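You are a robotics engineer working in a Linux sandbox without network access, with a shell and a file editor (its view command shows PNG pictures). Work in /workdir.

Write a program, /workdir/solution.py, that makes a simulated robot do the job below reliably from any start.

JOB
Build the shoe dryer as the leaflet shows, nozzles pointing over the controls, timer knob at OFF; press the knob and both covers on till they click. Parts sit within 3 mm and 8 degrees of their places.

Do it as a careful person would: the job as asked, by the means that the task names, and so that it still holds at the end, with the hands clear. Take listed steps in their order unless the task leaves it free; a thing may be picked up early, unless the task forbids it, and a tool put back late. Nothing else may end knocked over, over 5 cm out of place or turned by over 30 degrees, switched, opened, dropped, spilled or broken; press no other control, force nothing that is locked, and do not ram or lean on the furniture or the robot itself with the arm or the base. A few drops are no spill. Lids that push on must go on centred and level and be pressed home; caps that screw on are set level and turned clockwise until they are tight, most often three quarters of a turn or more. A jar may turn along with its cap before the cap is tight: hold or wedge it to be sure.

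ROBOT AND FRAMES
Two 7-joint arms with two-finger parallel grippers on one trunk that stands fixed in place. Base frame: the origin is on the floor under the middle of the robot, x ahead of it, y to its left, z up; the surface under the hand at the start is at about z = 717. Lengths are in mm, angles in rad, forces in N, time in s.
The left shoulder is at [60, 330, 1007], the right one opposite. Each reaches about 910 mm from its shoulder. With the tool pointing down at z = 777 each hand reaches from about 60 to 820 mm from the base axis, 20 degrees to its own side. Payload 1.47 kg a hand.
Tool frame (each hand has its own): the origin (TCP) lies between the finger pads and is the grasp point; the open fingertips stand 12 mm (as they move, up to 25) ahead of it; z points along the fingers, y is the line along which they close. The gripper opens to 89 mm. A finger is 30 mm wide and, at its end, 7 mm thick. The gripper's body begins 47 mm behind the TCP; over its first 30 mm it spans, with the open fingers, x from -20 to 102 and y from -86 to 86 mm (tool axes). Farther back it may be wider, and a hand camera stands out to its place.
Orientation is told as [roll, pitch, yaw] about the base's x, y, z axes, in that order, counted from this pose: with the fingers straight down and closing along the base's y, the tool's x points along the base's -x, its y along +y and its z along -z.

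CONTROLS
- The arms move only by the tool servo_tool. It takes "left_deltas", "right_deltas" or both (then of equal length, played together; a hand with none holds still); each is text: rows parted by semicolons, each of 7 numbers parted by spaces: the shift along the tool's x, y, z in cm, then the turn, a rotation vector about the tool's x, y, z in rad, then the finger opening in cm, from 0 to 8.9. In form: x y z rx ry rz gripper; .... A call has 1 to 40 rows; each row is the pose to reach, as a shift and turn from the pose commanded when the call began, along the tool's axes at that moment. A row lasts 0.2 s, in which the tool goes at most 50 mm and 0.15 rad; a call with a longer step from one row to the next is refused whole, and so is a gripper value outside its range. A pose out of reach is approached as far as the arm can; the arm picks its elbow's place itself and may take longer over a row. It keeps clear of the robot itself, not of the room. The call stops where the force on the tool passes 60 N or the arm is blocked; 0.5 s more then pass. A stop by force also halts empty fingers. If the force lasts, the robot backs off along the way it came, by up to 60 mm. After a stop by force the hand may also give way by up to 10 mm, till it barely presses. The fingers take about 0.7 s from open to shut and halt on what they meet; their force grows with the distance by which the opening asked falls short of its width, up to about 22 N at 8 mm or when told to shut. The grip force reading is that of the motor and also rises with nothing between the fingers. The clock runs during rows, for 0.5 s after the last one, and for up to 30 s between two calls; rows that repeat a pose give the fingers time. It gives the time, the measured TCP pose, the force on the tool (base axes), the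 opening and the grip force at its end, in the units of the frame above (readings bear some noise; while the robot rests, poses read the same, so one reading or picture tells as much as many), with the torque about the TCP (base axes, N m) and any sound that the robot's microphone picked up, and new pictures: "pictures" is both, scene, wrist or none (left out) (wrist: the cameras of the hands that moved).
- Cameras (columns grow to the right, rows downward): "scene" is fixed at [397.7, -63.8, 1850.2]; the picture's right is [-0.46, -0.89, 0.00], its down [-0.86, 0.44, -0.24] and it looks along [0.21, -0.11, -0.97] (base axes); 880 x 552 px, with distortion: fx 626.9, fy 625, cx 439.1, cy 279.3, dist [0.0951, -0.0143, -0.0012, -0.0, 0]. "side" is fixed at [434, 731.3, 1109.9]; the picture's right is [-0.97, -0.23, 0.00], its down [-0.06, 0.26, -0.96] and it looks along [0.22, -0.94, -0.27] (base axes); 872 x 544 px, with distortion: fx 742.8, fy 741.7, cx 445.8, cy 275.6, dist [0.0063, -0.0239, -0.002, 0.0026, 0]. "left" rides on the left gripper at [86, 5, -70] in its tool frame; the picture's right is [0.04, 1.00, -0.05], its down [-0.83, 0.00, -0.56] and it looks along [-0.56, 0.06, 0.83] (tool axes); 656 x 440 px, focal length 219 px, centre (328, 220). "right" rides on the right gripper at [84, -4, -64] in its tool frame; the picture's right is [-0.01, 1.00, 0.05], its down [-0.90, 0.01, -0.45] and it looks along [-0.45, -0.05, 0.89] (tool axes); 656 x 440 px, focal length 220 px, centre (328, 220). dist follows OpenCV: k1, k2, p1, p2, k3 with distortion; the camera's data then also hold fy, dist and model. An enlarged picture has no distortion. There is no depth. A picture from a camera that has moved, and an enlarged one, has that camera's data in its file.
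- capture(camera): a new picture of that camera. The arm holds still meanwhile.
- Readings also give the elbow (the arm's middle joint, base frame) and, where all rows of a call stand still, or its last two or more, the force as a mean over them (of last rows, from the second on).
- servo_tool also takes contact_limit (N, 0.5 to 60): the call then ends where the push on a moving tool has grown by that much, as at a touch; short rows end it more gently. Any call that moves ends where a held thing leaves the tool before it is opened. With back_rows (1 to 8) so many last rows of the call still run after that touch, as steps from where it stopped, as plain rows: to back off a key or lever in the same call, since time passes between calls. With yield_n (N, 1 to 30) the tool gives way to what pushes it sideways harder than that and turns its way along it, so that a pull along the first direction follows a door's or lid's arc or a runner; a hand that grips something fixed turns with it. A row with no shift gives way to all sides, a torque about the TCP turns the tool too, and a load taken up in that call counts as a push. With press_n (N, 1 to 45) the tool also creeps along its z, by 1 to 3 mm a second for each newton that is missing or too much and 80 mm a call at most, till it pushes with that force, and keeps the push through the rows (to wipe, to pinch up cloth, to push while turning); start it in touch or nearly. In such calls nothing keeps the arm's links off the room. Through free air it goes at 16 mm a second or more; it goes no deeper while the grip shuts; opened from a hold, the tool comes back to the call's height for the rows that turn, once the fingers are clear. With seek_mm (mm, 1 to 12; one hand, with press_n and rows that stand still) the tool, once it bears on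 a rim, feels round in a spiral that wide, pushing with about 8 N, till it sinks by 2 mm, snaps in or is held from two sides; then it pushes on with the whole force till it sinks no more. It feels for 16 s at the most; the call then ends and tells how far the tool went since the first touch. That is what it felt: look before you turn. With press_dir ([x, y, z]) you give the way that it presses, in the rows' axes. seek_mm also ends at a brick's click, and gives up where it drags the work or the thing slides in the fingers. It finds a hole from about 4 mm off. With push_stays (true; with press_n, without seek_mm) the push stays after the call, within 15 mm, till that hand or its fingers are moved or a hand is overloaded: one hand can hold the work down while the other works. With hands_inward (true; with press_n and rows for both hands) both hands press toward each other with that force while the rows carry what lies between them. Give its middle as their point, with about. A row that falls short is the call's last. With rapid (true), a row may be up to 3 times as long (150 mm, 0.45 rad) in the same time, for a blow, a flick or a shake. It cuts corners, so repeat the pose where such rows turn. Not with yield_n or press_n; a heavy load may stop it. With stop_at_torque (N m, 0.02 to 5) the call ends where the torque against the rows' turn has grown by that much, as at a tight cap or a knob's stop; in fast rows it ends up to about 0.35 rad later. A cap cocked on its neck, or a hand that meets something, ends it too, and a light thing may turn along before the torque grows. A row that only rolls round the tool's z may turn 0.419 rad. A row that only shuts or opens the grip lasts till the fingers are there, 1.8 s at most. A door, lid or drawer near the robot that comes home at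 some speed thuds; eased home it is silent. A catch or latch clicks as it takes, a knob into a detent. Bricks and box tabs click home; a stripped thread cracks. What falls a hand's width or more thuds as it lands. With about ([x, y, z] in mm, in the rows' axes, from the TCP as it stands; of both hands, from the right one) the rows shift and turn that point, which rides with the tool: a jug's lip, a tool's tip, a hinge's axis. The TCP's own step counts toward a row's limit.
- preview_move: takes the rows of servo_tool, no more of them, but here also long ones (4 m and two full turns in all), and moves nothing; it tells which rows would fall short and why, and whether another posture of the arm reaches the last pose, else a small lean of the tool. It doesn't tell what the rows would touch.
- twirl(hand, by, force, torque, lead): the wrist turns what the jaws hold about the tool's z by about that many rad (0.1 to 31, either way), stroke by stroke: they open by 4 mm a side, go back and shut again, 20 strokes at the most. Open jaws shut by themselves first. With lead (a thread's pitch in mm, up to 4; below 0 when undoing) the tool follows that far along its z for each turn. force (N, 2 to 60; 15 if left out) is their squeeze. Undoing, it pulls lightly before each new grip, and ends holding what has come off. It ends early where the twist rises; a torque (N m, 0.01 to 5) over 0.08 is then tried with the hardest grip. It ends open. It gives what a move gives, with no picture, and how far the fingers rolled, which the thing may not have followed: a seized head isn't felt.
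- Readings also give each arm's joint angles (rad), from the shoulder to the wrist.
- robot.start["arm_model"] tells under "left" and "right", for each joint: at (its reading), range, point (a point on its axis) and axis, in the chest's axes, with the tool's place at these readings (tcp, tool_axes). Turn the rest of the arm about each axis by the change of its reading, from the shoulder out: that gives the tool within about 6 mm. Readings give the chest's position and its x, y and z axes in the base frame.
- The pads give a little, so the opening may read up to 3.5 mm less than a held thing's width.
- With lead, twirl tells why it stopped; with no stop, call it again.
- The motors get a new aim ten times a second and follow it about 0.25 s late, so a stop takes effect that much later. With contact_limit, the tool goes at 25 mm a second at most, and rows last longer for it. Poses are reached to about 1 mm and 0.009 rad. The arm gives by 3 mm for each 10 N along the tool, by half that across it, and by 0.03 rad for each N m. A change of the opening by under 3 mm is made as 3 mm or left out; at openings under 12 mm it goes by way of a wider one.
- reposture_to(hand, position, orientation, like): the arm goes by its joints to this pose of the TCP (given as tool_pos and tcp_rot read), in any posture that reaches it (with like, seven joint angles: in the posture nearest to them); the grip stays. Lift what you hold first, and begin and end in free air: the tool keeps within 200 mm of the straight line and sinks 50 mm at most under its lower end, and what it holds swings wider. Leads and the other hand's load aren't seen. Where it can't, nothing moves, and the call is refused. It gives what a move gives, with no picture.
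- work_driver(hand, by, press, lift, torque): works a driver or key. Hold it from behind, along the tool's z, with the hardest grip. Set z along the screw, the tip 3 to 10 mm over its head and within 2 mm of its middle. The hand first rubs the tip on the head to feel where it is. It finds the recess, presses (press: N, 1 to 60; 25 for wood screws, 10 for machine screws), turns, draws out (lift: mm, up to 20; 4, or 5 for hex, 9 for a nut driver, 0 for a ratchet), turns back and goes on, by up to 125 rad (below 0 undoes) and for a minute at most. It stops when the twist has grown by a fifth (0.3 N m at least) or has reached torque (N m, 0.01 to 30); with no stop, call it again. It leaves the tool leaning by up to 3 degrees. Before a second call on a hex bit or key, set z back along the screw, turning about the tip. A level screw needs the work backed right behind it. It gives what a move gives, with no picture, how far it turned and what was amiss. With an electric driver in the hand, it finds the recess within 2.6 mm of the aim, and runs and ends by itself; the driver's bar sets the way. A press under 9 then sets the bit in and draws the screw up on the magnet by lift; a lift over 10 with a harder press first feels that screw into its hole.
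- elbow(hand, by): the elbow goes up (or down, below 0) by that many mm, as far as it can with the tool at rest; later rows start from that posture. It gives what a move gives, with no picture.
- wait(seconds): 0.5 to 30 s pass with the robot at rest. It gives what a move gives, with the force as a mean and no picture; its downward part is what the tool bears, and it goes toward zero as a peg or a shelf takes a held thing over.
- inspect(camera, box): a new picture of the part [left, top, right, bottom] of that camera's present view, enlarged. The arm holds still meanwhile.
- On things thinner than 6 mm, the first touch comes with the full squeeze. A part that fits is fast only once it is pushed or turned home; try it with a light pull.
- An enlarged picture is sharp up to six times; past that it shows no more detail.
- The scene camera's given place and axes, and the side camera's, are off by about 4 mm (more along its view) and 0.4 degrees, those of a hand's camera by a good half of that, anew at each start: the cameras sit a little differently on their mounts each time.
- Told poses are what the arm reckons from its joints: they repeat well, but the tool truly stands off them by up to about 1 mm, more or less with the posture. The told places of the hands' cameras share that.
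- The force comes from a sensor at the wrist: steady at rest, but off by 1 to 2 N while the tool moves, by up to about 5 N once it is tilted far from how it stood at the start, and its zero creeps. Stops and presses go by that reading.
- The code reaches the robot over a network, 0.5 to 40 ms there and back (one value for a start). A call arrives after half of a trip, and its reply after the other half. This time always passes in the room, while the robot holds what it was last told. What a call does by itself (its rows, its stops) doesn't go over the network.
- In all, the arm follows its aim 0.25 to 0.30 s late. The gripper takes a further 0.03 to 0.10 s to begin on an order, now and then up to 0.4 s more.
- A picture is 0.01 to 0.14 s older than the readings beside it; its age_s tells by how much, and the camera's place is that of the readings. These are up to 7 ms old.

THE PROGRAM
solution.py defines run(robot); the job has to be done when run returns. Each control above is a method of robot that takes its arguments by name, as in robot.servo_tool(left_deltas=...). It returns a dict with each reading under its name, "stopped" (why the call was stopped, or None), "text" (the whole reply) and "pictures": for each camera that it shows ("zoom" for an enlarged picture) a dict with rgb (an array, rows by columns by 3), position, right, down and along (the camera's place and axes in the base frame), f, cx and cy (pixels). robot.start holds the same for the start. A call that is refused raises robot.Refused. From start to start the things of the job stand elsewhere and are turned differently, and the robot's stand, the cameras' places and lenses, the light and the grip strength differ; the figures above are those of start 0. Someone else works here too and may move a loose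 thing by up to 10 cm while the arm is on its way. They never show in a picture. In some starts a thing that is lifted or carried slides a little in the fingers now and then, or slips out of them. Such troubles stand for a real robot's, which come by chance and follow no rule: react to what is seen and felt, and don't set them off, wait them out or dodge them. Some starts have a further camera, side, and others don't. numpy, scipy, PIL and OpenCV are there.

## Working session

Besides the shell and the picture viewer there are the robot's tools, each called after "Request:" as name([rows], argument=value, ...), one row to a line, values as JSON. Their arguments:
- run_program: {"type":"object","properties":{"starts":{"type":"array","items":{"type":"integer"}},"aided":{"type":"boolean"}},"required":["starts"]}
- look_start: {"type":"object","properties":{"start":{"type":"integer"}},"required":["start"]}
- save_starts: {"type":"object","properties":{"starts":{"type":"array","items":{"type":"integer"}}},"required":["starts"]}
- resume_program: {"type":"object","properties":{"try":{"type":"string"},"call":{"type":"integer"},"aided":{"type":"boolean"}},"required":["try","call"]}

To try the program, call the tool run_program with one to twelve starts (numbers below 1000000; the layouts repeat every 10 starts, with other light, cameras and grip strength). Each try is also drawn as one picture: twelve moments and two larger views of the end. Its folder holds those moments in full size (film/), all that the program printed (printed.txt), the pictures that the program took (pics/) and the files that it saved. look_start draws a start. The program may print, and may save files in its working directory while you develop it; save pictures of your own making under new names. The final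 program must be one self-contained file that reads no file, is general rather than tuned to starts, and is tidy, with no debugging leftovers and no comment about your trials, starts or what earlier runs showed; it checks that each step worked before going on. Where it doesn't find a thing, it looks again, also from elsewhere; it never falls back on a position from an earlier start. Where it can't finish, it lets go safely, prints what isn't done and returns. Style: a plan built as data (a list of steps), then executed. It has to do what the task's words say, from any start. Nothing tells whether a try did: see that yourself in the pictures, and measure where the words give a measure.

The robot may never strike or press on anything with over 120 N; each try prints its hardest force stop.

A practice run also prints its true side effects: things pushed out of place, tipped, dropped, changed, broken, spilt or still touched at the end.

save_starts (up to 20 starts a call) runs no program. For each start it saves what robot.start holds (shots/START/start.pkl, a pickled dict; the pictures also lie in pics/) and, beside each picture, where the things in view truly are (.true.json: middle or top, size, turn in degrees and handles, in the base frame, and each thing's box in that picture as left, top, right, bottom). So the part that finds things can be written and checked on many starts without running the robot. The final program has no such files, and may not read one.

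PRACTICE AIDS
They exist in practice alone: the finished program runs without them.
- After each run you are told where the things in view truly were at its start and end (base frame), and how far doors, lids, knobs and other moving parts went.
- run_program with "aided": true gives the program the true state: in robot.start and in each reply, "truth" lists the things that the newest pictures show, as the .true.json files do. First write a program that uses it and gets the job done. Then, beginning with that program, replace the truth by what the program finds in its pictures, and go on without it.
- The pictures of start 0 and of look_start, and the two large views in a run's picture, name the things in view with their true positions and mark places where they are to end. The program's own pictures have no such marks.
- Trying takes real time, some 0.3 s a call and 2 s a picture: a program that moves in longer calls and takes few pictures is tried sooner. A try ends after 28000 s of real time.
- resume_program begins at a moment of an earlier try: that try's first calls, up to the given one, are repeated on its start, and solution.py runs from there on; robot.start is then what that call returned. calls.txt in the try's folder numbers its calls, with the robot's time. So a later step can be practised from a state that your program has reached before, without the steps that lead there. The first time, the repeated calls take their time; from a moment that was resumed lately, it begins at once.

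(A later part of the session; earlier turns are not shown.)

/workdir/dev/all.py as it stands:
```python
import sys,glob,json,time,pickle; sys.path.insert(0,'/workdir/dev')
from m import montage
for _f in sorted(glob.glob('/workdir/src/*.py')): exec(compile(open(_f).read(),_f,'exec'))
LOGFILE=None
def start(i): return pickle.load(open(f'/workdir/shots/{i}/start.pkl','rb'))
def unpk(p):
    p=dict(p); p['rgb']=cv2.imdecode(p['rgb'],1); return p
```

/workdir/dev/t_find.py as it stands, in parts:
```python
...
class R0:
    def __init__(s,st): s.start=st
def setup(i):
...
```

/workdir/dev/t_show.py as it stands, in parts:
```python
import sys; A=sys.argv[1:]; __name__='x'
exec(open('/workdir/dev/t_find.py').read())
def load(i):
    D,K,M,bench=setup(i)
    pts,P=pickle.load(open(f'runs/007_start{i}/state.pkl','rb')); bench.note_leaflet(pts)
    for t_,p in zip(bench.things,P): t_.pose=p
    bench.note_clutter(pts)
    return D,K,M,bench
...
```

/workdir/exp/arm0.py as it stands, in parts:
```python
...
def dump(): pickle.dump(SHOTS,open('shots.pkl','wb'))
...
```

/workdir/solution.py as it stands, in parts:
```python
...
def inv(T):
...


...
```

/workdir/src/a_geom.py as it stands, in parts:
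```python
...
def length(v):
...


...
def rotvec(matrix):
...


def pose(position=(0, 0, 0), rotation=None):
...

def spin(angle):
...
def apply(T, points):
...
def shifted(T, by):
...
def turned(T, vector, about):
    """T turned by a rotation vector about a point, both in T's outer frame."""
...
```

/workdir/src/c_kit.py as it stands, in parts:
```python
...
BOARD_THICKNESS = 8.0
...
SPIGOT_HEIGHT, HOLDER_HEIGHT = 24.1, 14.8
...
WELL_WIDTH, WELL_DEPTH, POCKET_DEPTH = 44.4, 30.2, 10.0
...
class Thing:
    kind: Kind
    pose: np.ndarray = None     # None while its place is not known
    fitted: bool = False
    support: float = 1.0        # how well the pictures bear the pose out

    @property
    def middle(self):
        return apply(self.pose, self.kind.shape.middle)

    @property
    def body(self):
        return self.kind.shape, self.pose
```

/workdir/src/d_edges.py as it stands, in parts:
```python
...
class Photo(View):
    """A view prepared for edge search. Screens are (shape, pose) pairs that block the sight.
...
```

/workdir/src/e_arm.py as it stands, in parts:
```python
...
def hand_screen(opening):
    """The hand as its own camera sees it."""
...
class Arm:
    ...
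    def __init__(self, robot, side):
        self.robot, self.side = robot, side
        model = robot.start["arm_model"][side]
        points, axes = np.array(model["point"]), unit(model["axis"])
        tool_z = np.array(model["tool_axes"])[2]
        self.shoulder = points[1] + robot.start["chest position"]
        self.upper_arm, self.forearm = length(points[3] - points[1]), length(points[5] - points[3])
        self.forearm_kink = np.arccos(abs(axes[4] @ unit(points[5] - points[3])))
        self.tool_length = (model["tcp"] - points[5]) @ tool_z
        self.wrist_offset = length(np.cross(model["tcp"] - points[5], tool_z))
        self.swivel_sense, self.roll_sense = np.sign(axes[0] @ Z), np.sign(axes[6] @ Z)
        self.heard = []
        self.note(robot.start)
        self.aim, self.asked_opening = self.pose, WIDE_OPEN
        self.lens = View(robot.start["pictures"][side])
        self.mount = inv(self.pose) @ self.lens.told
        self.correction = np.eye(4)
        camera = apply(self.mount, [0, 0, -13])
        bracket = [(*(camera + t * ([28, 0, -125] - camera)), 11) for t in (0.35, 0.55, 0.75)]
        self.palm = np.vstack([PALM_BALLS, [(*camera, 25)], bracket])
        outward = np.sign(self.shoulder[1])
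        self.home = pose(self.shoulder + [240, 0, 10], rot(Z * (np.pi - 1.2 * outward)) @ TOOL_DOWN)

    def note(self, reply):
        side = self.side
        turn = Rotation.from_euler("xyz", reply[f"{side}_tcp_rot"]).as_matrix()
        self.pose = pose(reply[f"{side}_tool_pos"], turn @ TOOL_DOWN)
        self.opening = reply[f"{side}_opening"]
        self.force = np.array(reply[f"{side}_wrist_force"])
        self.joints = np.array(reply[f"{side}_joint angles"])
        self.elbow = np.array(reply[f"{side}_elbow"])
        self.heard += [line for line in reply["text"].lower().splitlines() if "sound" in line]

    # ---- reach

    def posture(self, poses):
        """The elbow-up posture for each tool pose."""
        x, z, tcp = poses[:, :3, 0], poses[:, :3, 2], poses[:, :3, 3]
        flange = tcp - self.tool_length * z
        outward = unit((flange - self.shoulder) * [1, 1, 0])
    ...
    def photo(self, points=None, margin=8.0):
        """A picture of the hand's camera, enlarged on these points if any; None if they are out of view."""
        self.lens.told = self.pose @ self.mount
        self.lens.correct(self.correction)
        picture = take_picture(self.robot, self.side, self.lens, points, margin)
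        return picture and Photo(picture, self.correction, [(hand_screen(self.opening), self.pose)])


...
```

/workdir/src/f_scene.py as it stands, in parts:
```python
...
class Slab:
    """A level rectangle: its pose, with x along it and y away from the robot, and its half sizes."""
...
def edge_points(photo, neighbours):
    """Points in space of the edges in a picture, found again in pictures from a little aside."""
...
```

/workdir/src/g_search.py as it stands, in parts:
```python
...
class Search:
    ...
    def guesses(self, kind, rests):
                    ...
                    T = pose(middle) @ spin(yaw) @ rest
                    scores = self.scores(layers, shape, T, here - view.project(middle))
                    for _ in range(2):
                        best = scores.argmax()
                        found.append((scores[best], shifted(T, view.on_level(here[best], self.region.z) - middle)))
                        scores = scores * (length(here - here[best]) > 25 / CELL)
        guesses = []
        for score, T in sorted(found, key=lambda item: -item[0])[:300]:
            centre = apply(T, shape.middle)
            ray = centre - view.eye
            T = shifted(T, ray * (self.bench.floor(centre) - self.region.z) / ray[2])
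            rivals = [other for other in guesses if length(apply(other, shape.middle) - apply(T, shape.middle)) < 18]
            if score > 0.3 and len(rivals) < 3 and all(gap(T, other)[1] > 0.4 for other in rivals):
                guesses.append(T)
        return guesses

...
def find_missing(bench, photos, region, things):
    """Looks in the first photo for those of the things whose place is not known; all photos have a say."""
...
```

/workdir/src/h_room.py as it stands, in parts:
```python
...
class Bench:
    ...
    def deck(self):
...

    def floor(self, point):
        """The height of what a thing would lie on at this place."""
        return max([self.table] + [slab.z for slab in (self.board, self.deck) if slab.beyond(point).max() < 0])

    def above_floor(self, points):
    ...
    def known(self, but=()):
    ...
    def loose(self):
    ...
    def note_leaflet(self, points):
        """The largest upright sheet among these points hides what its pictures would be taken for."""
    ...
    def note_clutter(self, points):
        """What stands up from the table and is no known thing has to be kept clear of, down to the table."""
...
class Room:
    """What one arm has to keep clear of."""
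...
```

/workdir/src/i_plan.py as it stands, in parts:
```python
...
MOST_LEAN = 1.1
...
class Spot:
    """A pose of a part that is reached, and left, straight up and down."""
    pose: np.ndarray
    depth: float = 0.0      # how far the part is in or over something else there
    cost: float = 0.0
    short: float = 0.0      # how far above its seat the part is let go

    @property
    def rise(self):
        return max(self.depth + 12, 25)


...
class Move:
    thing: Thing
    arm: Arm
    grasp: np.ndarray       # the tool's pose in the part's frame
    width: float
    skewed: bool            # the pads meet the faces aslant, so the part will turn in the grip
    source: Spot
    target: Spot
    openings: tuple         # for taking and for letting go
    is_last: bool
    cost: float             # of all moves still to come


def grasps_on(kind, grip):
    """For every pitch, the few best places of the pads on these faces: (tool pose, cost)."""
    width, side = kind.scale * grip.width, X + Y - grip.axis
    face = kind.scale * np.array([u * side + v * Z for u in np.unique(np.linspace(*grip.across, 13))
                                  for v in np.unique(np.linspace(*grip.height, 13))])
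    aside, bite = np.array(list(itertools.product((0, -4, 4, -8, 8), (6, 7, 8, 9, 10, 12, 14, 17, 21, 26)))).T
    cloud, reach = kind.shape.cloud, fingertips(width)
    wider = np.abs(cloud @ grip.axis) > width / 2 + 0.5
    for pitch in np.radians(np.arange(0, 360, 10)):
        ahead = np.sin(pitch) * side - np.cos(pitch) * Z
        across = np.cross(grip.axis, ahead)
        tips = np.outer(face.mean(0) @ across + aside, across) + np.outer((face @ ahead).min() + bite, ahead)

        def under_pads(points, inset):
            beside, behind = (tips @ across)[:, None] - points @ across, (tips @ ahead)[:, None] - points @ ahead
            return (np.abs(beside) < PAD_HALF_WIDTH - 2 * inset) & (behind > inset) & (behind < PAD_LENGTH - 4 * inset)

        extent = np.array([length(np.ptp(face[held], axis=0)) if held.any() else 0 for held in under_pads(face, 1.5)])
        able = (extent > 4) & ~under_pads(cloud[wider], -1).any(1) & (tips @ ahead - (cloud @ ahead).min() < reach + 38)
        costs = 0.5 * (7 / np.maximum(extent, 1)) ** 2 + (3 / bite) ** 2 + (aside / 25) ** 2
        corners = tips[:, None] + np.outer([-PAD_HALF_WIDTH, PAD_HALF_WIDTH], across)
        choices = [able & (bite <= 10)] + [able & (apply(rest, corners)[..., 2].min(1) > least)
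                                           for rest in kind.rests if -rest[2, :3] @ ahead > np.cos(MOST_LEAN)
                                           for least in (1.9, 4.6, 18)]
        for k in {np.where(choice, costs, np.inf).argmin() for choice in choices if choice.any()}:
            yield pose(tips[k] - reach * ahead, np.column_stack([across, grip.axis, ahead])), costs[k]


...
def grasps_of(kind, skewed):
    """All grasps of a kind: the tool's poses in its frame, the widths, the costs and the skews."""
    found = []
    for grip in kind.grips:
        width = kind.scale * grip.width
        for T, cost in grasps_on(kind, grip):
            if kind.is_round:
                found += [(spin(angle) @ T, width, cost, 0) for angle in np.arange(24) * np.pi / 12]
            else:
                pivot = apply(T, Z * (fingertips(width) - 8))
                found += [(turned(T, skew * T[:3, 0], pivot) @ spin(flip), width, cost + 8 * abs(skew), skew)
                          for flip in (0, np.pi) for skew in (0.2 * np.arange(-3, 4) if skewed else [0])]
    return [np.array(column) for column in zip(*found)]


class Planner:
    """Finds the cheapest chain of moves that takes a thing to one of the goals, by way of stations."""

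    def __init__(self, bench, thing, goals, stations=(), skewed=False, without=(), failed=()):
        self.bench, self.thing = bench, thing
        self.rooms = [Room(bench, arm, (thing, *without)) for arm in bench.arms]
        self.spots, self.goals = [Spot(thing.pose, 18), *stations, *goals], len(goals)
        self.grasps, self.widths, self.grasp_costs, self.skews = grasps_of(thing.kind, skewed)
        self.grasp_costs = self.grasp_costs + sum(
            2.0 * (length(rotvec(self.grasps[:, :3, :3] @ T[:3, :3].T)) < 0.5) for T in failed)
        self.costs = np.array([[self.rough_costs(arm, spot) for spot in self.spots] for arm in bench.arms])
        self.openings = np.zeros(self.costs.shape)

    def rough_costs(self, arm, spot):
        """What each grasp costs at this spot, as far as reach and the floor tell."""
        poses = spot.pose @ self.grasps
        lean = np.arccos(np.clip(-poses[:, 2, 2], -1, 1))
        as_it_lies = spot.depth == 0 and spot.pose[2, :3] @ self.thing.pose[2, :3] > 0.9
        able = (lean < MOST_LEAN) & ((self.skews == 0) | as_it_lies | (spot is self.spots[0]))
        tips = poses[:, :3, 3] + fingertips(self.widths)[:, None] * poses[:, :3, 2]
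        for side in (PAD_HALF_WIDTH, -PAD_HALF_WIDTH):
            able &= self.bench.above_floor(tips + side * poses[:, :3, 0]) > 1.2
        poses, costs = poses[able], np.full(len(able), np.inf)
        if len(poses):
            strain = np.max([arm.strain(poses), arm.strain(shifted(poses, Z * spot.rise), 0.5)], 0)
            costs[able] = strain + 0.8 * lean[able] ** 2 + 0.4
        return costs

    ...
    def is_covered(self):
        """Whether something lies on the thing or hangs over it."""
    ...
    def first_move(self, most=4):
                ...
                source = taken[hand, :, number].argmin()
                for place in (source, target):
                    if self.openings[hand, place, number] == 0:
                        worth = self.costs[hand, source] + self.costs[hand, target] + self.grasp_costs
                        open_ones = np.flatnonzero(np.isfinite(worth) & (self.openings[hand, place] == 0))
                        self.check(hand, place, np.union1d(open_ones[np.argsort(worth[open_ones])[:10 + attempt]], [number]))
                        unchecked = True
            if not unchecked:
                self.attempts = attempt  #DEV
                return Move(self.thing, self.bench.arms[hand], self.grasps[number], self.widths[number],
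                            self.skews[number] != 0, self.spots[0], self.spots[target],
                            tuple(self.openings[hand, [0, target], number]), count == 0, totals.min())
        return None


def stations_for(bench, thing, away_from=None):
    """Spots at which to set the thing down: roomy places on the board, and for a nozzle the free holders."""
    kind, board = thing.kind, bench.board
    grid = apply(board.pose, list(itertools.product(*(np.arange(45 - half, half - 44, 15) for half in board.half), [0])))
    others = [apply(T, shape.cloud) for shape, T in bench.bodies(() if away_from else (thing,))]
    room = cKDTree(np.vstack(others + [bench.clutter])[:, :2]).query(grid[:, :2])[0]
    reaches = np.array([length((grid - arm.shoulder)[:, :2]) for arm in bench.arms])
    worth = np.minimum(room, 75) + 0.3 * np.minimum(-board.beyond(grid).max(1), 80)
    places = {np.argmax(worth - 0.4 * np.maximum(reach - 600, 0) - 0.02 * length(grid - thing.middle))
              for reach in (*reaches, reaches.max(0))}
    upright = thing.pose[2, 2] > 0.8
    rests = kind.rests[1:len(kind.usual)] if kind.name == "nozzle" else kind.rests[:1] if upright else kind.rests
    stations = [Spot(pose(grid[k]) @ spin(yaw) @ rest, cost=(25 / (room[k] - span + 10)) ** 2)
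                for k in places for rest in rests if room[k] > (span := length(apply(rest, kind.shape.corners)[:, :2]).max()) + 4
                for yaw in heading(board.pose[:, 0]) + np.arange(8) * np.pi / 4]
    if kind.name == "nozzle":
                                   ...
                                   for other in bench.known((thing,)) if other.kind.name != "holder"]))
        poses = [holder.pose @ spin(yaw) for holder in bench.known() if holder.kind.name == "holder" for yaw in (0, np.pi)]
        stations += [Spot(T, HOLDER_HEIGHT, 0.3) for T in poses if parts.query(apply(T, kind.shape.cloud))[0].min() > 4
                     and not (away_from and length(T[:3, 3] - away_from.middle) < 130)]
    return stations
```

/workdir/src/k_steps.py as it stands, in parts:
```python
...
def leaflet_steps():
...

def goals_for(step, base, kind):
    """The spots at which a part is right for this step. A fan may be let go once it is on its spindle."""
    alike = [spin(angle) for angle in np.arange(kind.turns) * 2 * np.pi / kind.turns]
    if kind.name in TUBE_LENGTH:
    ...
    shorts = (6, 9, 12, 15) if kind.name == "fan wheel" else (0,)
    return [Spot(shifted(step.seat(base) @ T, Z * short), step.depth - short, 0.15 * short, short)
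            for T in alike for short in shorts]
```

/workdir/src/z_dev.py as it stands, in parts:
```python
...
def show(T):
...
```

View /workdir/v/a.png

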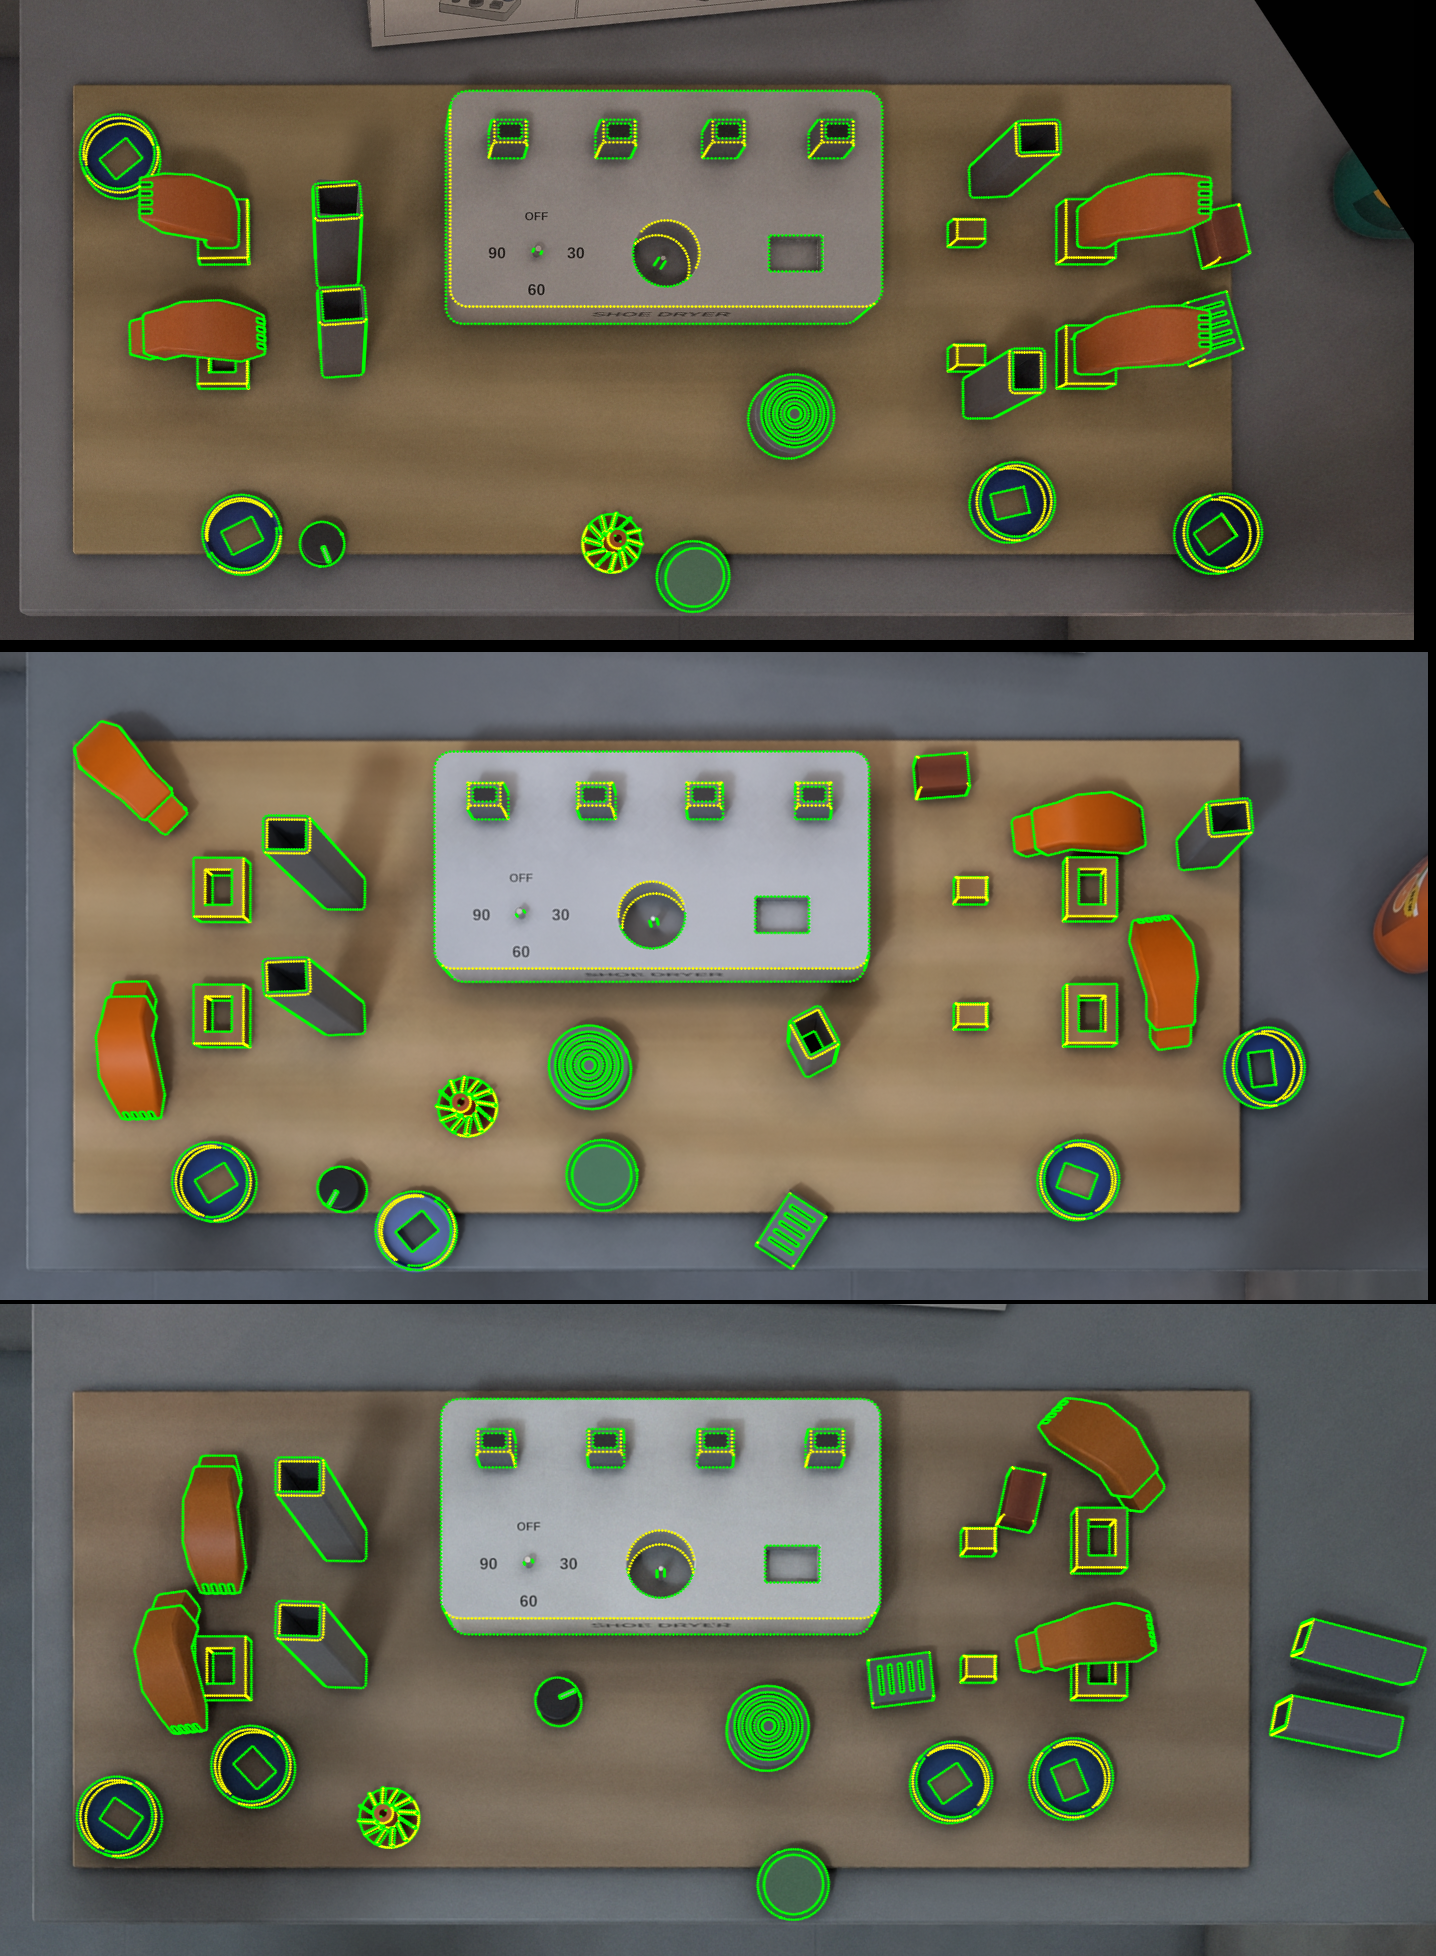

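```bash
cd /workdir && cat runs/007_start10/log.txt | cut -c1-220 | head -40; cat dev/t_cal.py; cat build.sh; python - <<'EOF'
import json
print(json.dumps(json.load(open('/workdir/shots/0/pics/000_scene.true.json')))[:1500])
EOF
```

```text
   3    #2 t=6 l 27  at [ 300.1  330.5 1017.4] err [0.1 0.7 0.4] 0.003 o 30.00 F [0.4 0.4 0.3] elb 14  
   8    #3 t=14 r 37  at [ 299.8 -330.4 1016.9] err [-0.2 -0.2 -0.1] 0.004 o 30.00 F [-0.3 -0.2  0.2] elb 17  
   9 base in scene [np.float64(0.85), np.float64(0.85), np.float64(0.48), np.float64(0.27)] [ 744.5 -245.3  774.4] yaw -103.4 tilt 0.0
  19 mosaic (1656, 1860, 3)
  21    #15 t=20 l 20  at [ 664.8 -211.5  939.5] err [-1.2 -0.8  0. ] 0.003 o 0.00 F [0.5 0.1 0.5] elb 22  
  25    #18 t=24 l 14  at [ 696.2 -171.3  939.2] err [-0.7 -0.   0.9] 0.004 o 0.00 F [0.3 0.1 0.5] elb 2  
  29    #21 t=27 l 14  at [ 646.  -109.6  938.4] err [-0.4 -0.2 -0.4] 0.004 o 0.00 F [ 0.4 -0.3  0.7] elb 38  
  35    #24 t=35 l 35  at [ 618.3  104.2 1075.7] err [ 0.2 -0.4 -0.1] 0.003 o 0.00 F [ 0.3 -0.1 -0.2] elb 8  
  36    #25 t=36 l 2  at [ 618.1  103.9 1076.2] err [-0.  -0.7  0.4] 0.004 o 0.00 F [ 0.  -0.3 -0.3] elb 8  
  38    #27 t=37 l 3  at [ 562.1  127.  1075. ] err [-0.4 -0.1 -0.8] 0.004 o 0.00 F [-0.3 -0.3  0.1] elb 3  
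  39    #29 t=38 l 3  at [ 539.8   71.4 1075.9] err [-0.2 -0.1  0.1] 0.004 o 0.00 F [ 0.1  0.1 -0.2] elb 6  
  41    #31 t=39 l 3  at [ 580.8   54.7 1076.4] err [-0.9  0.1  0.6] 0.004 o 0.00 F [ 0.4 -0.2  0. ] elb 11  
  44    #33 t=43 l 13  at [ 300.1  329.7 1016.2] err [ 0.1 -0.1 -0.8] 0.003 o 0.00 F [0.3 0.3 0.1] elb 28  
  46    #34 t=46 r 13  at [ 708.8 -218.8  952.4] err [-0.2 -0.1  0.5] 0.002 o 0.00 F [0.1 0.1 0.3] elb 2  
  50    #37 t=49 r 14  at [ 725.1 -270.6  955. ] err [0.2 0.4 0.2] 0.004 o 0.00 F [0.1 0.2 0. ] elb 20  
  54    #40 t=53 r 14  at [ 675.  -287.5  938.4] err [ 0.  -0.4 -0.5] 0.002 o 0.00 F [ 0.   0.2 -0.4] elb 40  
  57    #43 t=55 r 7  at [ 686.9 -249.7 1105. ] err [-0.4  0.3  0.1] 0.004 o 0.00 F [ 0.2  0.4 -0.5] elb 33  
  58    #44 t=56 r 2  at [ 686.9 -250.  1104.8] err [-0.4 -0.  -0.1] 0.003 o 0.00 F [ 0.1  0.2 -0.4] elb 33  
  59    #46 t=57 r 3  at [ 627.5 -257.  1105.2] err [-0.3  0.6  0.3] 0.004 o 0.00 F [ 0.4  0.3 -0.2] elb 8  
  61    #48 t=58 r 3  at [ 619.8 -197.9 1104.4] err [-0.4  0.2 -0.5] 0.003 o 0.00 F [ 0.3  0.3 -0.2] elb 14  
  62    #50 t=60 r 3  at [ 665.1 -192.4 1104.5] err [ 0.3 -0.  -0.4] 0.003 o 0.00 F [ 0.2  0.3 -0.2] elb 29  
  66    #52 t=63 r 13  at [ 479.  -581.4 1111.7] err [-0.5 -0.2 -0.3] 0.006 o 0.00 F [ 0.2  0.4 -0.4] elb 72  
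  67    #53 t=64 r 2  at [ 479.2 -581.  1111.6] err [-0.3  0.2 -0.4] 0.006 o 0.00 F [ 0.2  0.4 -0.4] elb 71  
  68    #55 t=65 r 3  at [ 427.5 -550.7 1111.7] err [-0.5 -0.3 -0.3] 0.003 o 0.00 F [ 0.   0.4 -0.6] elb 107  
  70    #57 t=66 r 3  at [ 459.2 -498.8 1111.8] err [ 0.3  0.1 -0.2] 0.004 o 0.00 F [-0.2  0.3 -0.6] elb 77  
  72    #59 t=68 r 3  at [ 497.1 -522.9 1112.6] err [-0.4 -0.9  0.6] 0.004 o 0.00 F [ 0.  -0.1 -0.5] elb 51  
  76    #61 t=74 r 27  at [ 299.8 -330.6 1017.1] err [-0.2 -0.4  0.1] 0.002 o 0.00 F [-0.2  0.1 -0.1] elb 316  
  78 reposture right [ 0.54 -0.93 -0.36  2.56 -0.29  1.48 -0.86] [-106.9 -451.1 1221. ] [-126.72 -330.64 1238.83]
exec(open('/workdir/dev/all.py').read())
K=make_kinds(1.0); ims=[]
def hp(x,C={}): return Photo(unpk(x['pic']),C.get(x['side']),[(hand_screen(x['opening']),x['tool'])])
for i in (10,11,13,14,15,16,17,8,19):
    D=pickle.load(open(f'runs/007_start{i}/survey.pkl','rb')); t=time.time()
    ph=Photo(unpk(D['scene'])); b=find_board(ph,725); B=find_base(ph,b,K['base'].shape)
    P=[(x['side'],hp(x)) for x in D['wide']]+[('scene',Photo(unpk(D['mosaic'])).crop(apply(B,K['base'].shape.corners),50))]
    S=[(c,p,locate_base(p,K['base'].shape,B)) for c,p in P]
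    print(i); B,sc,C=calibrate(S,B)
    for g in D['near']:
        p=hp(g[2]); f=locate_base(p,K['base'].shape,B)
        if f.support>.75: S.append((g[2]['side'],p,f))
    B,sc,C=calibrate(S,B); pickle.dump((B,sc,C),open(f'runs/007_start{i}/cal.pkl','wb'))
#!/bin/bash
# build.sh dev [extra files...] | final
cd /workdir
if [ "$1" = final ]; then
  cat $(ls src/[a-y]_*.py) | grep -v '#DEV$' > solution.py
else
  shift
  cat $(ls src/[a-y]_*.py) src/z_dev.py "$@" > solution.py
fi
python3 -m py_compile solution.py && wc -l solution.py
{"time_s": 0.0, "things": [{"name": "fan wheel", "centre": [532.0, -148.0, 738.0], "size": [41.0, 41.0, 26.0], "yaw": 60.0, "tilt": 0, "foot_top_z": [725.0, 751.0], "box": [434, 327, 456, 350]}, {"name": "air filter", "centre": [497.0, -197.0, 729.0], "size": [48.0, 48.0, 14.0], "yaw": 158.0, "tilt": 14, "foot_top_z": [715.0, 742.0], "box": [465, 330, 492, 357]}, {"name": "cedar block", "centre": [642.0, -604.0, 736.0], "size": [35.0, 23.0, 22.0], "yaw": -1.0, "tilt": 0, "foot_top_z": [725.0, 747.0], "box": [624, 166, 646, 191]}, {"name": "drip cup", "centre": [871.0, 125.0, 731.0], "size": [54.0, 54.0, 13.0], "yaw": -64.0, "tilt": 0, "foot_top_z": [725.0, 738.0], "box": [213, 228, 245, 258]}, {"name": "long air tube", "centre": [763.0, -6.0, 793.0], "size": [29.0, 23.0, 135.0], "yaw": 73.0, "tilt": 0, "foot_top_z": [725.0, 860.0], "box": [295, 234, 328, 270]}, {"name": "toe nozzle", "centre": [807.0, 86.0, 763.0], "size": [39.0, 62.0, 75.0], "yaw": 167.0, "tilt": 1, "foot_top_z": [724.0, 801.0], "box": [233, 244, 279, 267]}, {"name": "drip cup", "centre": [595.0, 102.0, 731.0], "size": [54.0, 54.0, 13.0], "yaw": 103.0, "tilt": 0, "foot_top_z": [725.0, 738.0], "box": [285, 355, 316, 386]}, {"name": "long air tube", "centre": [700.0, 6.0, 793.0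], "size": [29.0, 23.0, 135.0], "yaw": 81.0, "tilt": 0, "foot_top_z": [725.0, 860.0], "box": [304, 270, 337, 304]}, {"name": "toe nozzle", "centre": [734.0, 101.0, 739.0], "size": [39.0, 62.0, 75.0], "yaw": -12.0, "tilt": 52, "foot_top_z
```

```bash
cd /workdir && python - <<'EOF'
import json
for t in json.load(open('/workdir/shots/0/pics/000_scene.true.json'))['things']: print(t['name'],t.get('centre') or t.get('top'),t.get('size'),t.get('yaw'),t.get('tilt'),[k for k in t if k not in('name','centre','size','yaw','tilt','foot_top_z','box')])
print([k for k in json.load(open('/workdir/shots/0/pics/000_scene.true.json'))])
EOF
ls runs; ls runs/007_start10; head -20 runs/007_start10/calls.txt | cut -c1-150; grep -ih "sound\|click\|thud" runs/*/printed.txt runs/*/log.txt | head
```

```text
fan wheel [532.0, -148.0, 738.0] [41.0, 41.0, 26.0] 60.0 0 []
air filter [497.0, -197.0, 729.0] [48.0, 48.0, 14.0] 158.0 14 []
cedar block [642.0, -604.0, 736.0] [35.0, 23.0, 22.0] -1.0 0 []
drip cup [871.0, 125.0, 731.0] [54.0, 54.0, 13.0] -64.0 0 []
long air tube [763.0, -6.0, 793.0] [29.0, 23.0, 135.0] 73.0 0 []
toe nozzle [807.0, 86.0, 763.0] [39.0, 62.0, 75.0] 167.0 1 []
drip cup [595.0, 102.0, 731.0] [54.0, 54.0, 13.0] 103.0 0 []
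long air tube [700.0, 6.0, 793.0] [29.0, 23.0, 135.0] 81.0 0 []
toe nozzle [734.0, 101.0, 739.0] [39.0, 62.0, 75.0] -12.0 52 []
drip cup [496.0, -424.0, 731.0] [54.0, 54.0, 13.0] -91.0 0 []
short air tube [573.0, -422.0, 764.0] [29.0, 23.0, 77.0] -13.0 0 []
toe nozzle [662.0, -536.0, 763.0] [39.0, 62.0, 75.0] -13.0 1 []
drip cup [442.0, -558.0, 731.0] [54.0, 54.0, 13.0] 111.0 0 []
short air tube [719.0, -463.0, 764.0] [29.0, 23.0, 77.0] -101.0 0 []
toe nozzle [578.0, -516.0, 763.0] [39.0, 62.0, 75.0] -13.0 1 []
intake cover [588.0, -288.0, 734.0] [55.0, 55.0, 17.0] -35.0 0 []
['time_s', 'things']
002_start0
003_start0
004_start0
005_start0
006_start4
007_start10
007_start11
007_start12
007_start13
007_start14
007_start15
007_start16
007_start17
007_start19
007_start8
cal.pkl
calls.txt
film
film.png
log.txt
pics
printed.txt
pts.npy
solution.py
state.pkl
survey.pkl
things.pkl
1 6.0 s servo_tool
2 14.0 s servo_tool
3 14.2 s capture
4 14.5 s inspect
5 14.6 s inspect
6 14.7 s inspect
7 14.8 s inspect
8 14.9 s inspect
9 15.0 s inspect
10 15.0 s inspect
11 15.1 s inspect
12 15.2 s inspect
13 15.3 s inspect
14 20.2 s servo_tool
15 20.2 s inspect
16 20.2 s capture
17 23.6 s servo_tool
18 23.7 s inspect
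19 23.7 s capture
20 27.1 s servo_tool
```

```bash
cd /workdir && git init -q 2>/dev/null; printf 'runs\nshots\npics\nv\nstart0\n__pycache__\n' > .gitignore; git add -A >/dev/null 2>&1; git -c user.name=x -c user.email=x@x commit -qm wip 2>&1 | tail -1; ls src; grep -n "def lay\|holder=None\|held_by" src/*.py
```

```text
bash: line 115: git: command not found
a_geom.py
b_shape.py
c_kit.py
d_edges.py
e_arm.py
f_scene.py
g_search.py
h_room.py
i_plan.py
k_steps.py
z_dev.py
```

```bash
cd /workdir && rm -f .gitignore && mkdir -p bak && cp -r src bak/src_01 && cat > dev/ed.py <<'EOF'
def sub(path, old, new, count=1):
    path = '/workdir/' + path
    s = open(path).read()
    assert s.count(old) == count, (path, s.count(old), old)
    open(path, 'w').write(s.replace(old, new))
EOF
python - <<'EOF'
exec(open('/workdir/dev/ed.py').read())
sub('src/h_room.py','''    def floor(self, point):
        """The height of what a thing would lie on at this place."""
        return max([self.table] + [slab.z for slab in (self.board, self.deck) if slab.beyond(point).max() < 0])
''','''    def laid(self, shape, T, eye):
        """From a rest on the board's plane to the true one on the same line of sight.

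        That may be on the base, on the table, or tipped over the board's edge.
        """
        middle, corners, beyond = apply(T, shape.middle), apply(T, shape.corners), self.board.beyond(T[:3, 3])
        if self.deck.beyond(middle).max() < 0:
            T = shifted(T, Z * (self.deck.z - self.board.z))
        elif (beyond := self.board.beyond(middle)).max() > 0:
            outward = self.board.pose[:3, beyond.argmax()]
            outward = outward * np.sign(outward @ (middle - self.board.pose[:3, 3]))
            edge = np.r_[middle[:2], self.board.z] - beyond.max() * outward
            foot = (corners[corners[:, 2] < self.board.z + 1] - edge) @ outward
            tipped = turned(T, np.cross(Z, outward) * BOARD_THICKNESS / max(foot.max(), 15), edge)
            T = tipped if foot.min() < -1 else shifted(T, -Z * BOARD_THICKNESS)
        now = apply(T, shape.middle)
        return shifted(T, eye + (middle - eye) * (now - eye)[2] / (middle - eye)[2] - now)
''')
sub('src/h_room.py','''        middle, corners, beyond = apply(T, shape.middle), apply(T, shape.corners), self.board.beyond(T[:3, 3])
''','''        middle, corners = apply(T, shape.middle), apply(T, shape.corners)
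''')
sub('src/g_search.py','''            centre = apply(T, shape.middle)
            ray = centre - view.eye
            T = shifted(T, ray * (self.bench.floor(centre) - self.region.z) / ray[2])
''','''            T = self.bench.laid(shape, T, view.eye)
''')
sub('src/i_plan.py','''        choices = [able & (bite <= 10)] + [able & (apply(rest, corners)[..., 2].min(1) > least)
                                           for rest in kind.rests if -rest[2, :3] @ ahead > np.cos(MOST_LEAN)
                                           for least in (1.9, 4.6, 18)]
''','''        choices = [able & (bite <= 10)] + [able & (apply(rest, corners)[..., 2].min(1) > least)
                                           for rest in kind.rests if -rest[2, :3] @ ahead > np.cos(MOST_LEAN)
                                           for least in (1.9, 4.6, 7, POCKET_DEPTH + 2, 18)]
''')
sub('src/i_plan.py','''    def __init__(self, bench, thing, goals, stations=(), skewed=False, without=(), failed=()):
        self.bench, self.thing = bench, thing
        self.rooms = [Room(bench, arm, (thing, *without)) for arm in bench.arms]
        self.spots, self.goals = [Spot(thing.pose, 18), *stations, *goals], len(goals)
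        self.grasps, self.widths, self.grasp_costs, self.skews = grasps_of(thing.kind, skewed)
        self.grasp_costs = self.grasp_costs + sum(
            2.0 * (length(rotvec(self.grasps[:, :3, :3] @ T[:3, :3].T)) < 0.5) for T in failed)
        self.costs = np.array([[self.rough_costs(arm, spot) for spot in self.spots] for arm in bench.arms])
        self.openings = np.zeros(self.costs.shape)
''','''    def __init__(self, bench, thing, goals, stations=(), skewed=False, without=()):
        self.bench, self.thing = bench, thing
        self.rooms = [Room(bench, arm, (thing, *without)) for arm in bench.arms]
        self.spots, self.goals = [Spot(thing.pose, 18), *stations, *goals], len(goals)
        held = [(inv(thing.pose) @ arm.pose, arm.opening, 0, 0) for arm in bench.arms if arm.load is thing]
        self.grasps, self.widths, self.grasp_costs, self.skews = map(np.array, zip(*held, *grasps_of(thing.kind, skewed)))
        self.costs = np.array([[self.rough_costs(arm, spot) for spot in self.spots] for arm in bench.arms])
        self.openings = np.zeros(self.costs.shape)
        turns = thing.pose[:3, :3] @ self.grasps[:, :3, :3]
        for hand, arm in enumerate(bench.arms):
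            for T, cost, within in [(arm.pose, -0.5, 0.12)] + [(T, 2.0, 0.5) for T in thing.failed_grasps]:
                if length(T[:3, 3] - thing.middle) < 150:
                    self.costs[hand, 0] += cost * (length(rotvec(turns @ T[:3, :3].T)) < within)
            if held:
                self.costs[hand, 0] = np.inf
            if arm.load is thing:
                self.costs[hand, 0, 0], self.openings[hand, 0, 0] = 0, arm.opening
''')
sub('src/i_plan.py','''    return [np.array(column) for column in zip(*found)]
''','''    return found
''')
sub('src/i_plan.py','''"""All grasps of a kind: the tool's poses in its frame, the widths, the costs and the skews."""''','''"""All grasps of a kind: (the tool's pose in its frame, width, cost, skew)."""''')
sub('src/i_plan.py','''        as_it_lies = spot.depth == 0 and spot.pose[2, :3] @ self.thing.pose[2, :3] > 0.9
        able = (lean < MOST_LEAN) & ((self.skews == 0) | as_it_lies | (spot is self.spots[0]))
''','''        able = (lean < MOST_LEAN) & ((self.skews == 0) | (spot.step is None))
''')
sub('src/i_plan.py','''    short: float = 0.0      # how far above its seat the part is let go
''','''    host: Thing = None      # what takes the part there
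    step: "Step" = None     # the leaflet's step that puts it there
    short: float = 0.0      # how far above its seat the part is let go
''')
sub('src/i_plan.py','''        poses = [holder.pose @ spin(yaw) for holder in bench.known() if holder.kind.name == "holder" for yaw in (0, np.pi)]
        stations += [Spot(T, HOLDER_HEIGHT, 0.3) for T in poses if parts.query(apply(T, kind.shape.cloud))[0].min() > 4
                     and not (away_from and length(T[:3, 3] - away_from.middle) < 130)]
''','''        spots = [Spot(holder.pose @ spin(yaw), HOLDER_HEIGHT, 0.3, holder)
                 for holder in bench.known() if holder.kind.name == "holder" for yaw in (0, np.pi)]
        stations += [spot for spot in spots if parts.query(apply(spot.pose, kind.shape.cloud))[0].min() > 4]
''')
sub('src/i_plan.py','''    return stations
''','''    return [spot for spot in stations if not away_from or length(spot.pose[:3, 3] - away_from.middle) > 130]
''')
sub('src/i_plan.py','''    skewed: bool            # the pads meet the faces aslant, so the part will turn in the grip
''','')
sub('src/i_plan.py','''    is_last: bool
''','')
sub('src/i_plan.py','''self.grasps[number], self.widths[number],
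                            self.skews[number] != 0, self.spots[0], self.spots[target],
                            tuple(self.openings[hand, [0, target], number]), count == 0, totals.min())''','''self.grasps[number], self.widths[number],
                            self.spots[0], self.spots[target], tuple(self.openings[hand, [0, target], number]),
                            totals.min(), self.spots[first_goal:])''')
sub('src/i_plan.py','''    cost: float             # of all moves still to come
''','''    cost: float             # of all moves still to come
    goals: list
''')
sub('src/i_plan.py','''                self.attempts = attempt  #DEV
''','')
open('/workdir/src/i_plan.py','a').write('''

def best_move(bench, things, goals, without=()):
    """The first move of the cheapest chain for any of the things; stations and skewed grasps only at need."""
    moves = []
    for fair, with_stations, skewed in [(0, False, False), (7, True, False), (np.inf, True, True)]:
        if all(move.cost > fair for move in moves):
            planners = (Planner(bench, thing, goals, stations_for(bench, thing) if with_stations else (), skewed, without)
                        for thing in things)
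            moves += filter(None, (planner.first_move() for planner in planners))
    return min(moves, key=lambda move: move.cost, default=None)


def clearing_move(bench, things, goals):
    """A move that takes away what keeps the hands from one of the things."""
    for count, thing in itertools.product((1, 2), things):
        neighbours = sorted((other for other in bench.known((thing,)) if other in bench.loose()),
                            key=lambda other: length((other.middle - thing.middle)[:2]))
        for blockers in itertools.combinations(neighbours[:5 - count], count):
            if best_move(bench, [thing], goals, blockers):
                for blocker in blockers:
                    places = stations_for(bench, blocker, away_from=thing)
                    if places and (move := best_move(bench, [blocker], places)):
                        return move
    return None
''')
sub('src/c_kit.py','''    support: float = 1.0        # how well the pictures bear the pose out
''','''    support: float = 1.0        # how well the pictures bear the pose out
    failed_grasps: list = field(default_factory=list)
''')
sub('src/c_kit.py','''        return self.kind.shape, self.pose
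''','''        return self.kind.shape, self.pose

    @property
    def corners(self):
        return apply(self.pose, self.kind.shape.corners)
''')
sub('src/e_arm.py','''        self.heard = []
''','''        self.heard, self.load, self.load_pose = [], None, None
''')
sub('src/e_arm.py','''        self.correction = np.eye(4)
''','''        self.correction, self.palette = np.eye(4), None
''')
sub('src/e_arm.py','''if "sound" in line]
''','''if "sound" in line]
        if self.load:
            self.load.pose = self.pose @ self.load_pose

    def hold(self, thing):
        """From now on the thing rides with the tool."""
        self.load, self.load_pose = thing, inv(self.pose) @ thing.pose
''')
sub('src/e_arm.py','''[(hand_screen(self.opening), self.pose)])''','''[(hand_screen(self.opening), self.pose)], palette=self.palette)''')
sub('src/k_steps.py','''def goals_for(step, base, kind):
    """The spots at which a part is right for this step. A fan may be let go once it is on its spindle."""
''','''def goals_for(step, steps, base, kind):
    """The spots at which a part is right for this step. A fan may be let go once it is on its spindle."""
    below = [other.thing for other in steps if other.picture < step.picture and other.place[:2] == step.place[:2]]
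    host = below[-1] if kind.name == "nozzle" else base
''')
sub('src/k_steps.py','''step.depth - short, 0.15 * short, short)''','''step.depth * kind.scale - short, 0.15 * short, host, step, short)''')
EOF
cat > dev/t_plan.py <<'EOF'
import sys; A=sys.argv[1:]; __name__='x'
exec(open('/workdir/dev/t_find.py').read())
def hp(x,C={}): return Photo(unpk(x['pic']),C.get(x['side']),[(hand_screen(x['opening']),x['tool'])])
log=lambda *a:0
for i in map(int,A):
    D,K,M,bench=setup(i); t=time.time(); C=pickle.load(open(f'runs/007_start{i}/cal.pkl','rb'))[2]
    f=f'runs/007_start{i}/state.pkl'
    if not os.path.exists(f):
        M.rgb[(M.rgb<=1).all(2)]=0
        pts=np.vstack([edge_points(V[2],V[:2]+V[3:]) for V in ([hp(x,C) for x in g] for g in D['near'])])
        bench.note_leaflet(pts)
        find_missing(bench,[M],Slab(bench.board.pose,bench.board.half+[170,110]),bench.things)
        pickle.dump((pts,[t_.pose for t_ in bench.things]),open(f,'wb'))
    pts,P=pickle.load(open(f,'rb')); bench.note_leaflet(pts)
    for t_,p in zip(bench.things,P): t_.pose=p
    bench.note_clutter(pts)
    print('==',i,'missing',[t_.kind.name for t_ in bench.things if t_.pose is None],bench.open_ends,'%.1f'%(time.time()-t))
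    out=[]; steps=leaflet_steps()
    for st in steps:
        t=time.time(); s=st.part[:8]+':'
        for n in range(7):
            cands=[x for x in bench.loose() if x.kind.name==st.part and x.pose is not None]; goals=goals_for(st,steps,bench.base,K[st.part])
            m=best_move(bench,cands,goals) or clearing_move(bench,cands,goals)
            if not m:
                s+=' NONE(%s)'%[(show(x.pose),Planner(bench,x,goals).is_covered()) for x in cands]
                x=[x for x in bench.loose() if x.kind.name==st.part][0]; x.pose=goals[0].pose; x.fitted=True; st.thing=x; break
            ln=lambda S:np.degrees(np.arccos(-(S.pose@m.grasp)[2,2].clip(-1,1)))
            s+=' %s%s%.1f(%d>%d%s)'%('' if m.thing in cands else '['+m.thing.kind.name+']',m.arm.side[0],m.cost,ln(m.source),ln(m.target),'H' if m.target.depth==HOLDER_HEIGHT else 's%d'%m.target.short if m.target.short else ''); m.thing.pose=shifted(m.target.pose,-Z*m.target.short)
            if m.target.step: m.thing.fitted=True; st.thing=m.thing; break
        out.append(s+' %.0fs'%(time.time()-t))
    print(' | '.join(out),flush=True)
EOF
rm runs/007_*/state.pkl; export OMP_NUM_THREADS=1 OPENBLAS_NUM_THREADS=1; (timeout 570 python dev/t_plan.py 10 11 15 16 17 > /tmp/p1.txt 2>&1 & timeout 570 python dev/t_plan.py 13 14 8 19 > /tmp/p2.txt 2>&1; wait; cat /tmp/p1.txt /tmp/p2.txt)
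```

```text
Traceback (most recent call last):
  File "/workdir/dev/t_plan.py", line 2, in <module>
    exec(open('/workdir/dev/t_find.py').read())
    ~~~~^^^^^^^^^^^^^^^^^^^^^^^^^^^^^^^^^^^^^^^
  File "<string>", line 1, in <module>
  File "<string>", line 3, in <module>
  File "/workdir/src/i_plan.py", line 12, in <module>
    @dataclass(eq=False)
     ~~~~~~~~~^^^^^^^^^^
AttributeError: 'NoneType' object has no attribute '__dict__'. Did you mean: '__dir__'?
Traceback (most recent call last):
  File "/workdir/dev/t_plan.py", line 2, in <module>
    exec(open('/workdir/dev/t_find.py').read())
    ~~~~^^^^^^^^^^^^^^^^^^^^^^^^^^^^^^^^^^^^^^^
  File "<string>", line 1, in <module>
  File "<string>", line 3, in <module>
  File "/workdir/src/i_plan.py", line 12, in <module>
    @dataclass(eq=False)
     ~~~~~~~~~^^^^^^^^^^
AttributeError: 'NoneType' object has no attribute '__dict__'. Did you mean: '__dir__'?
```

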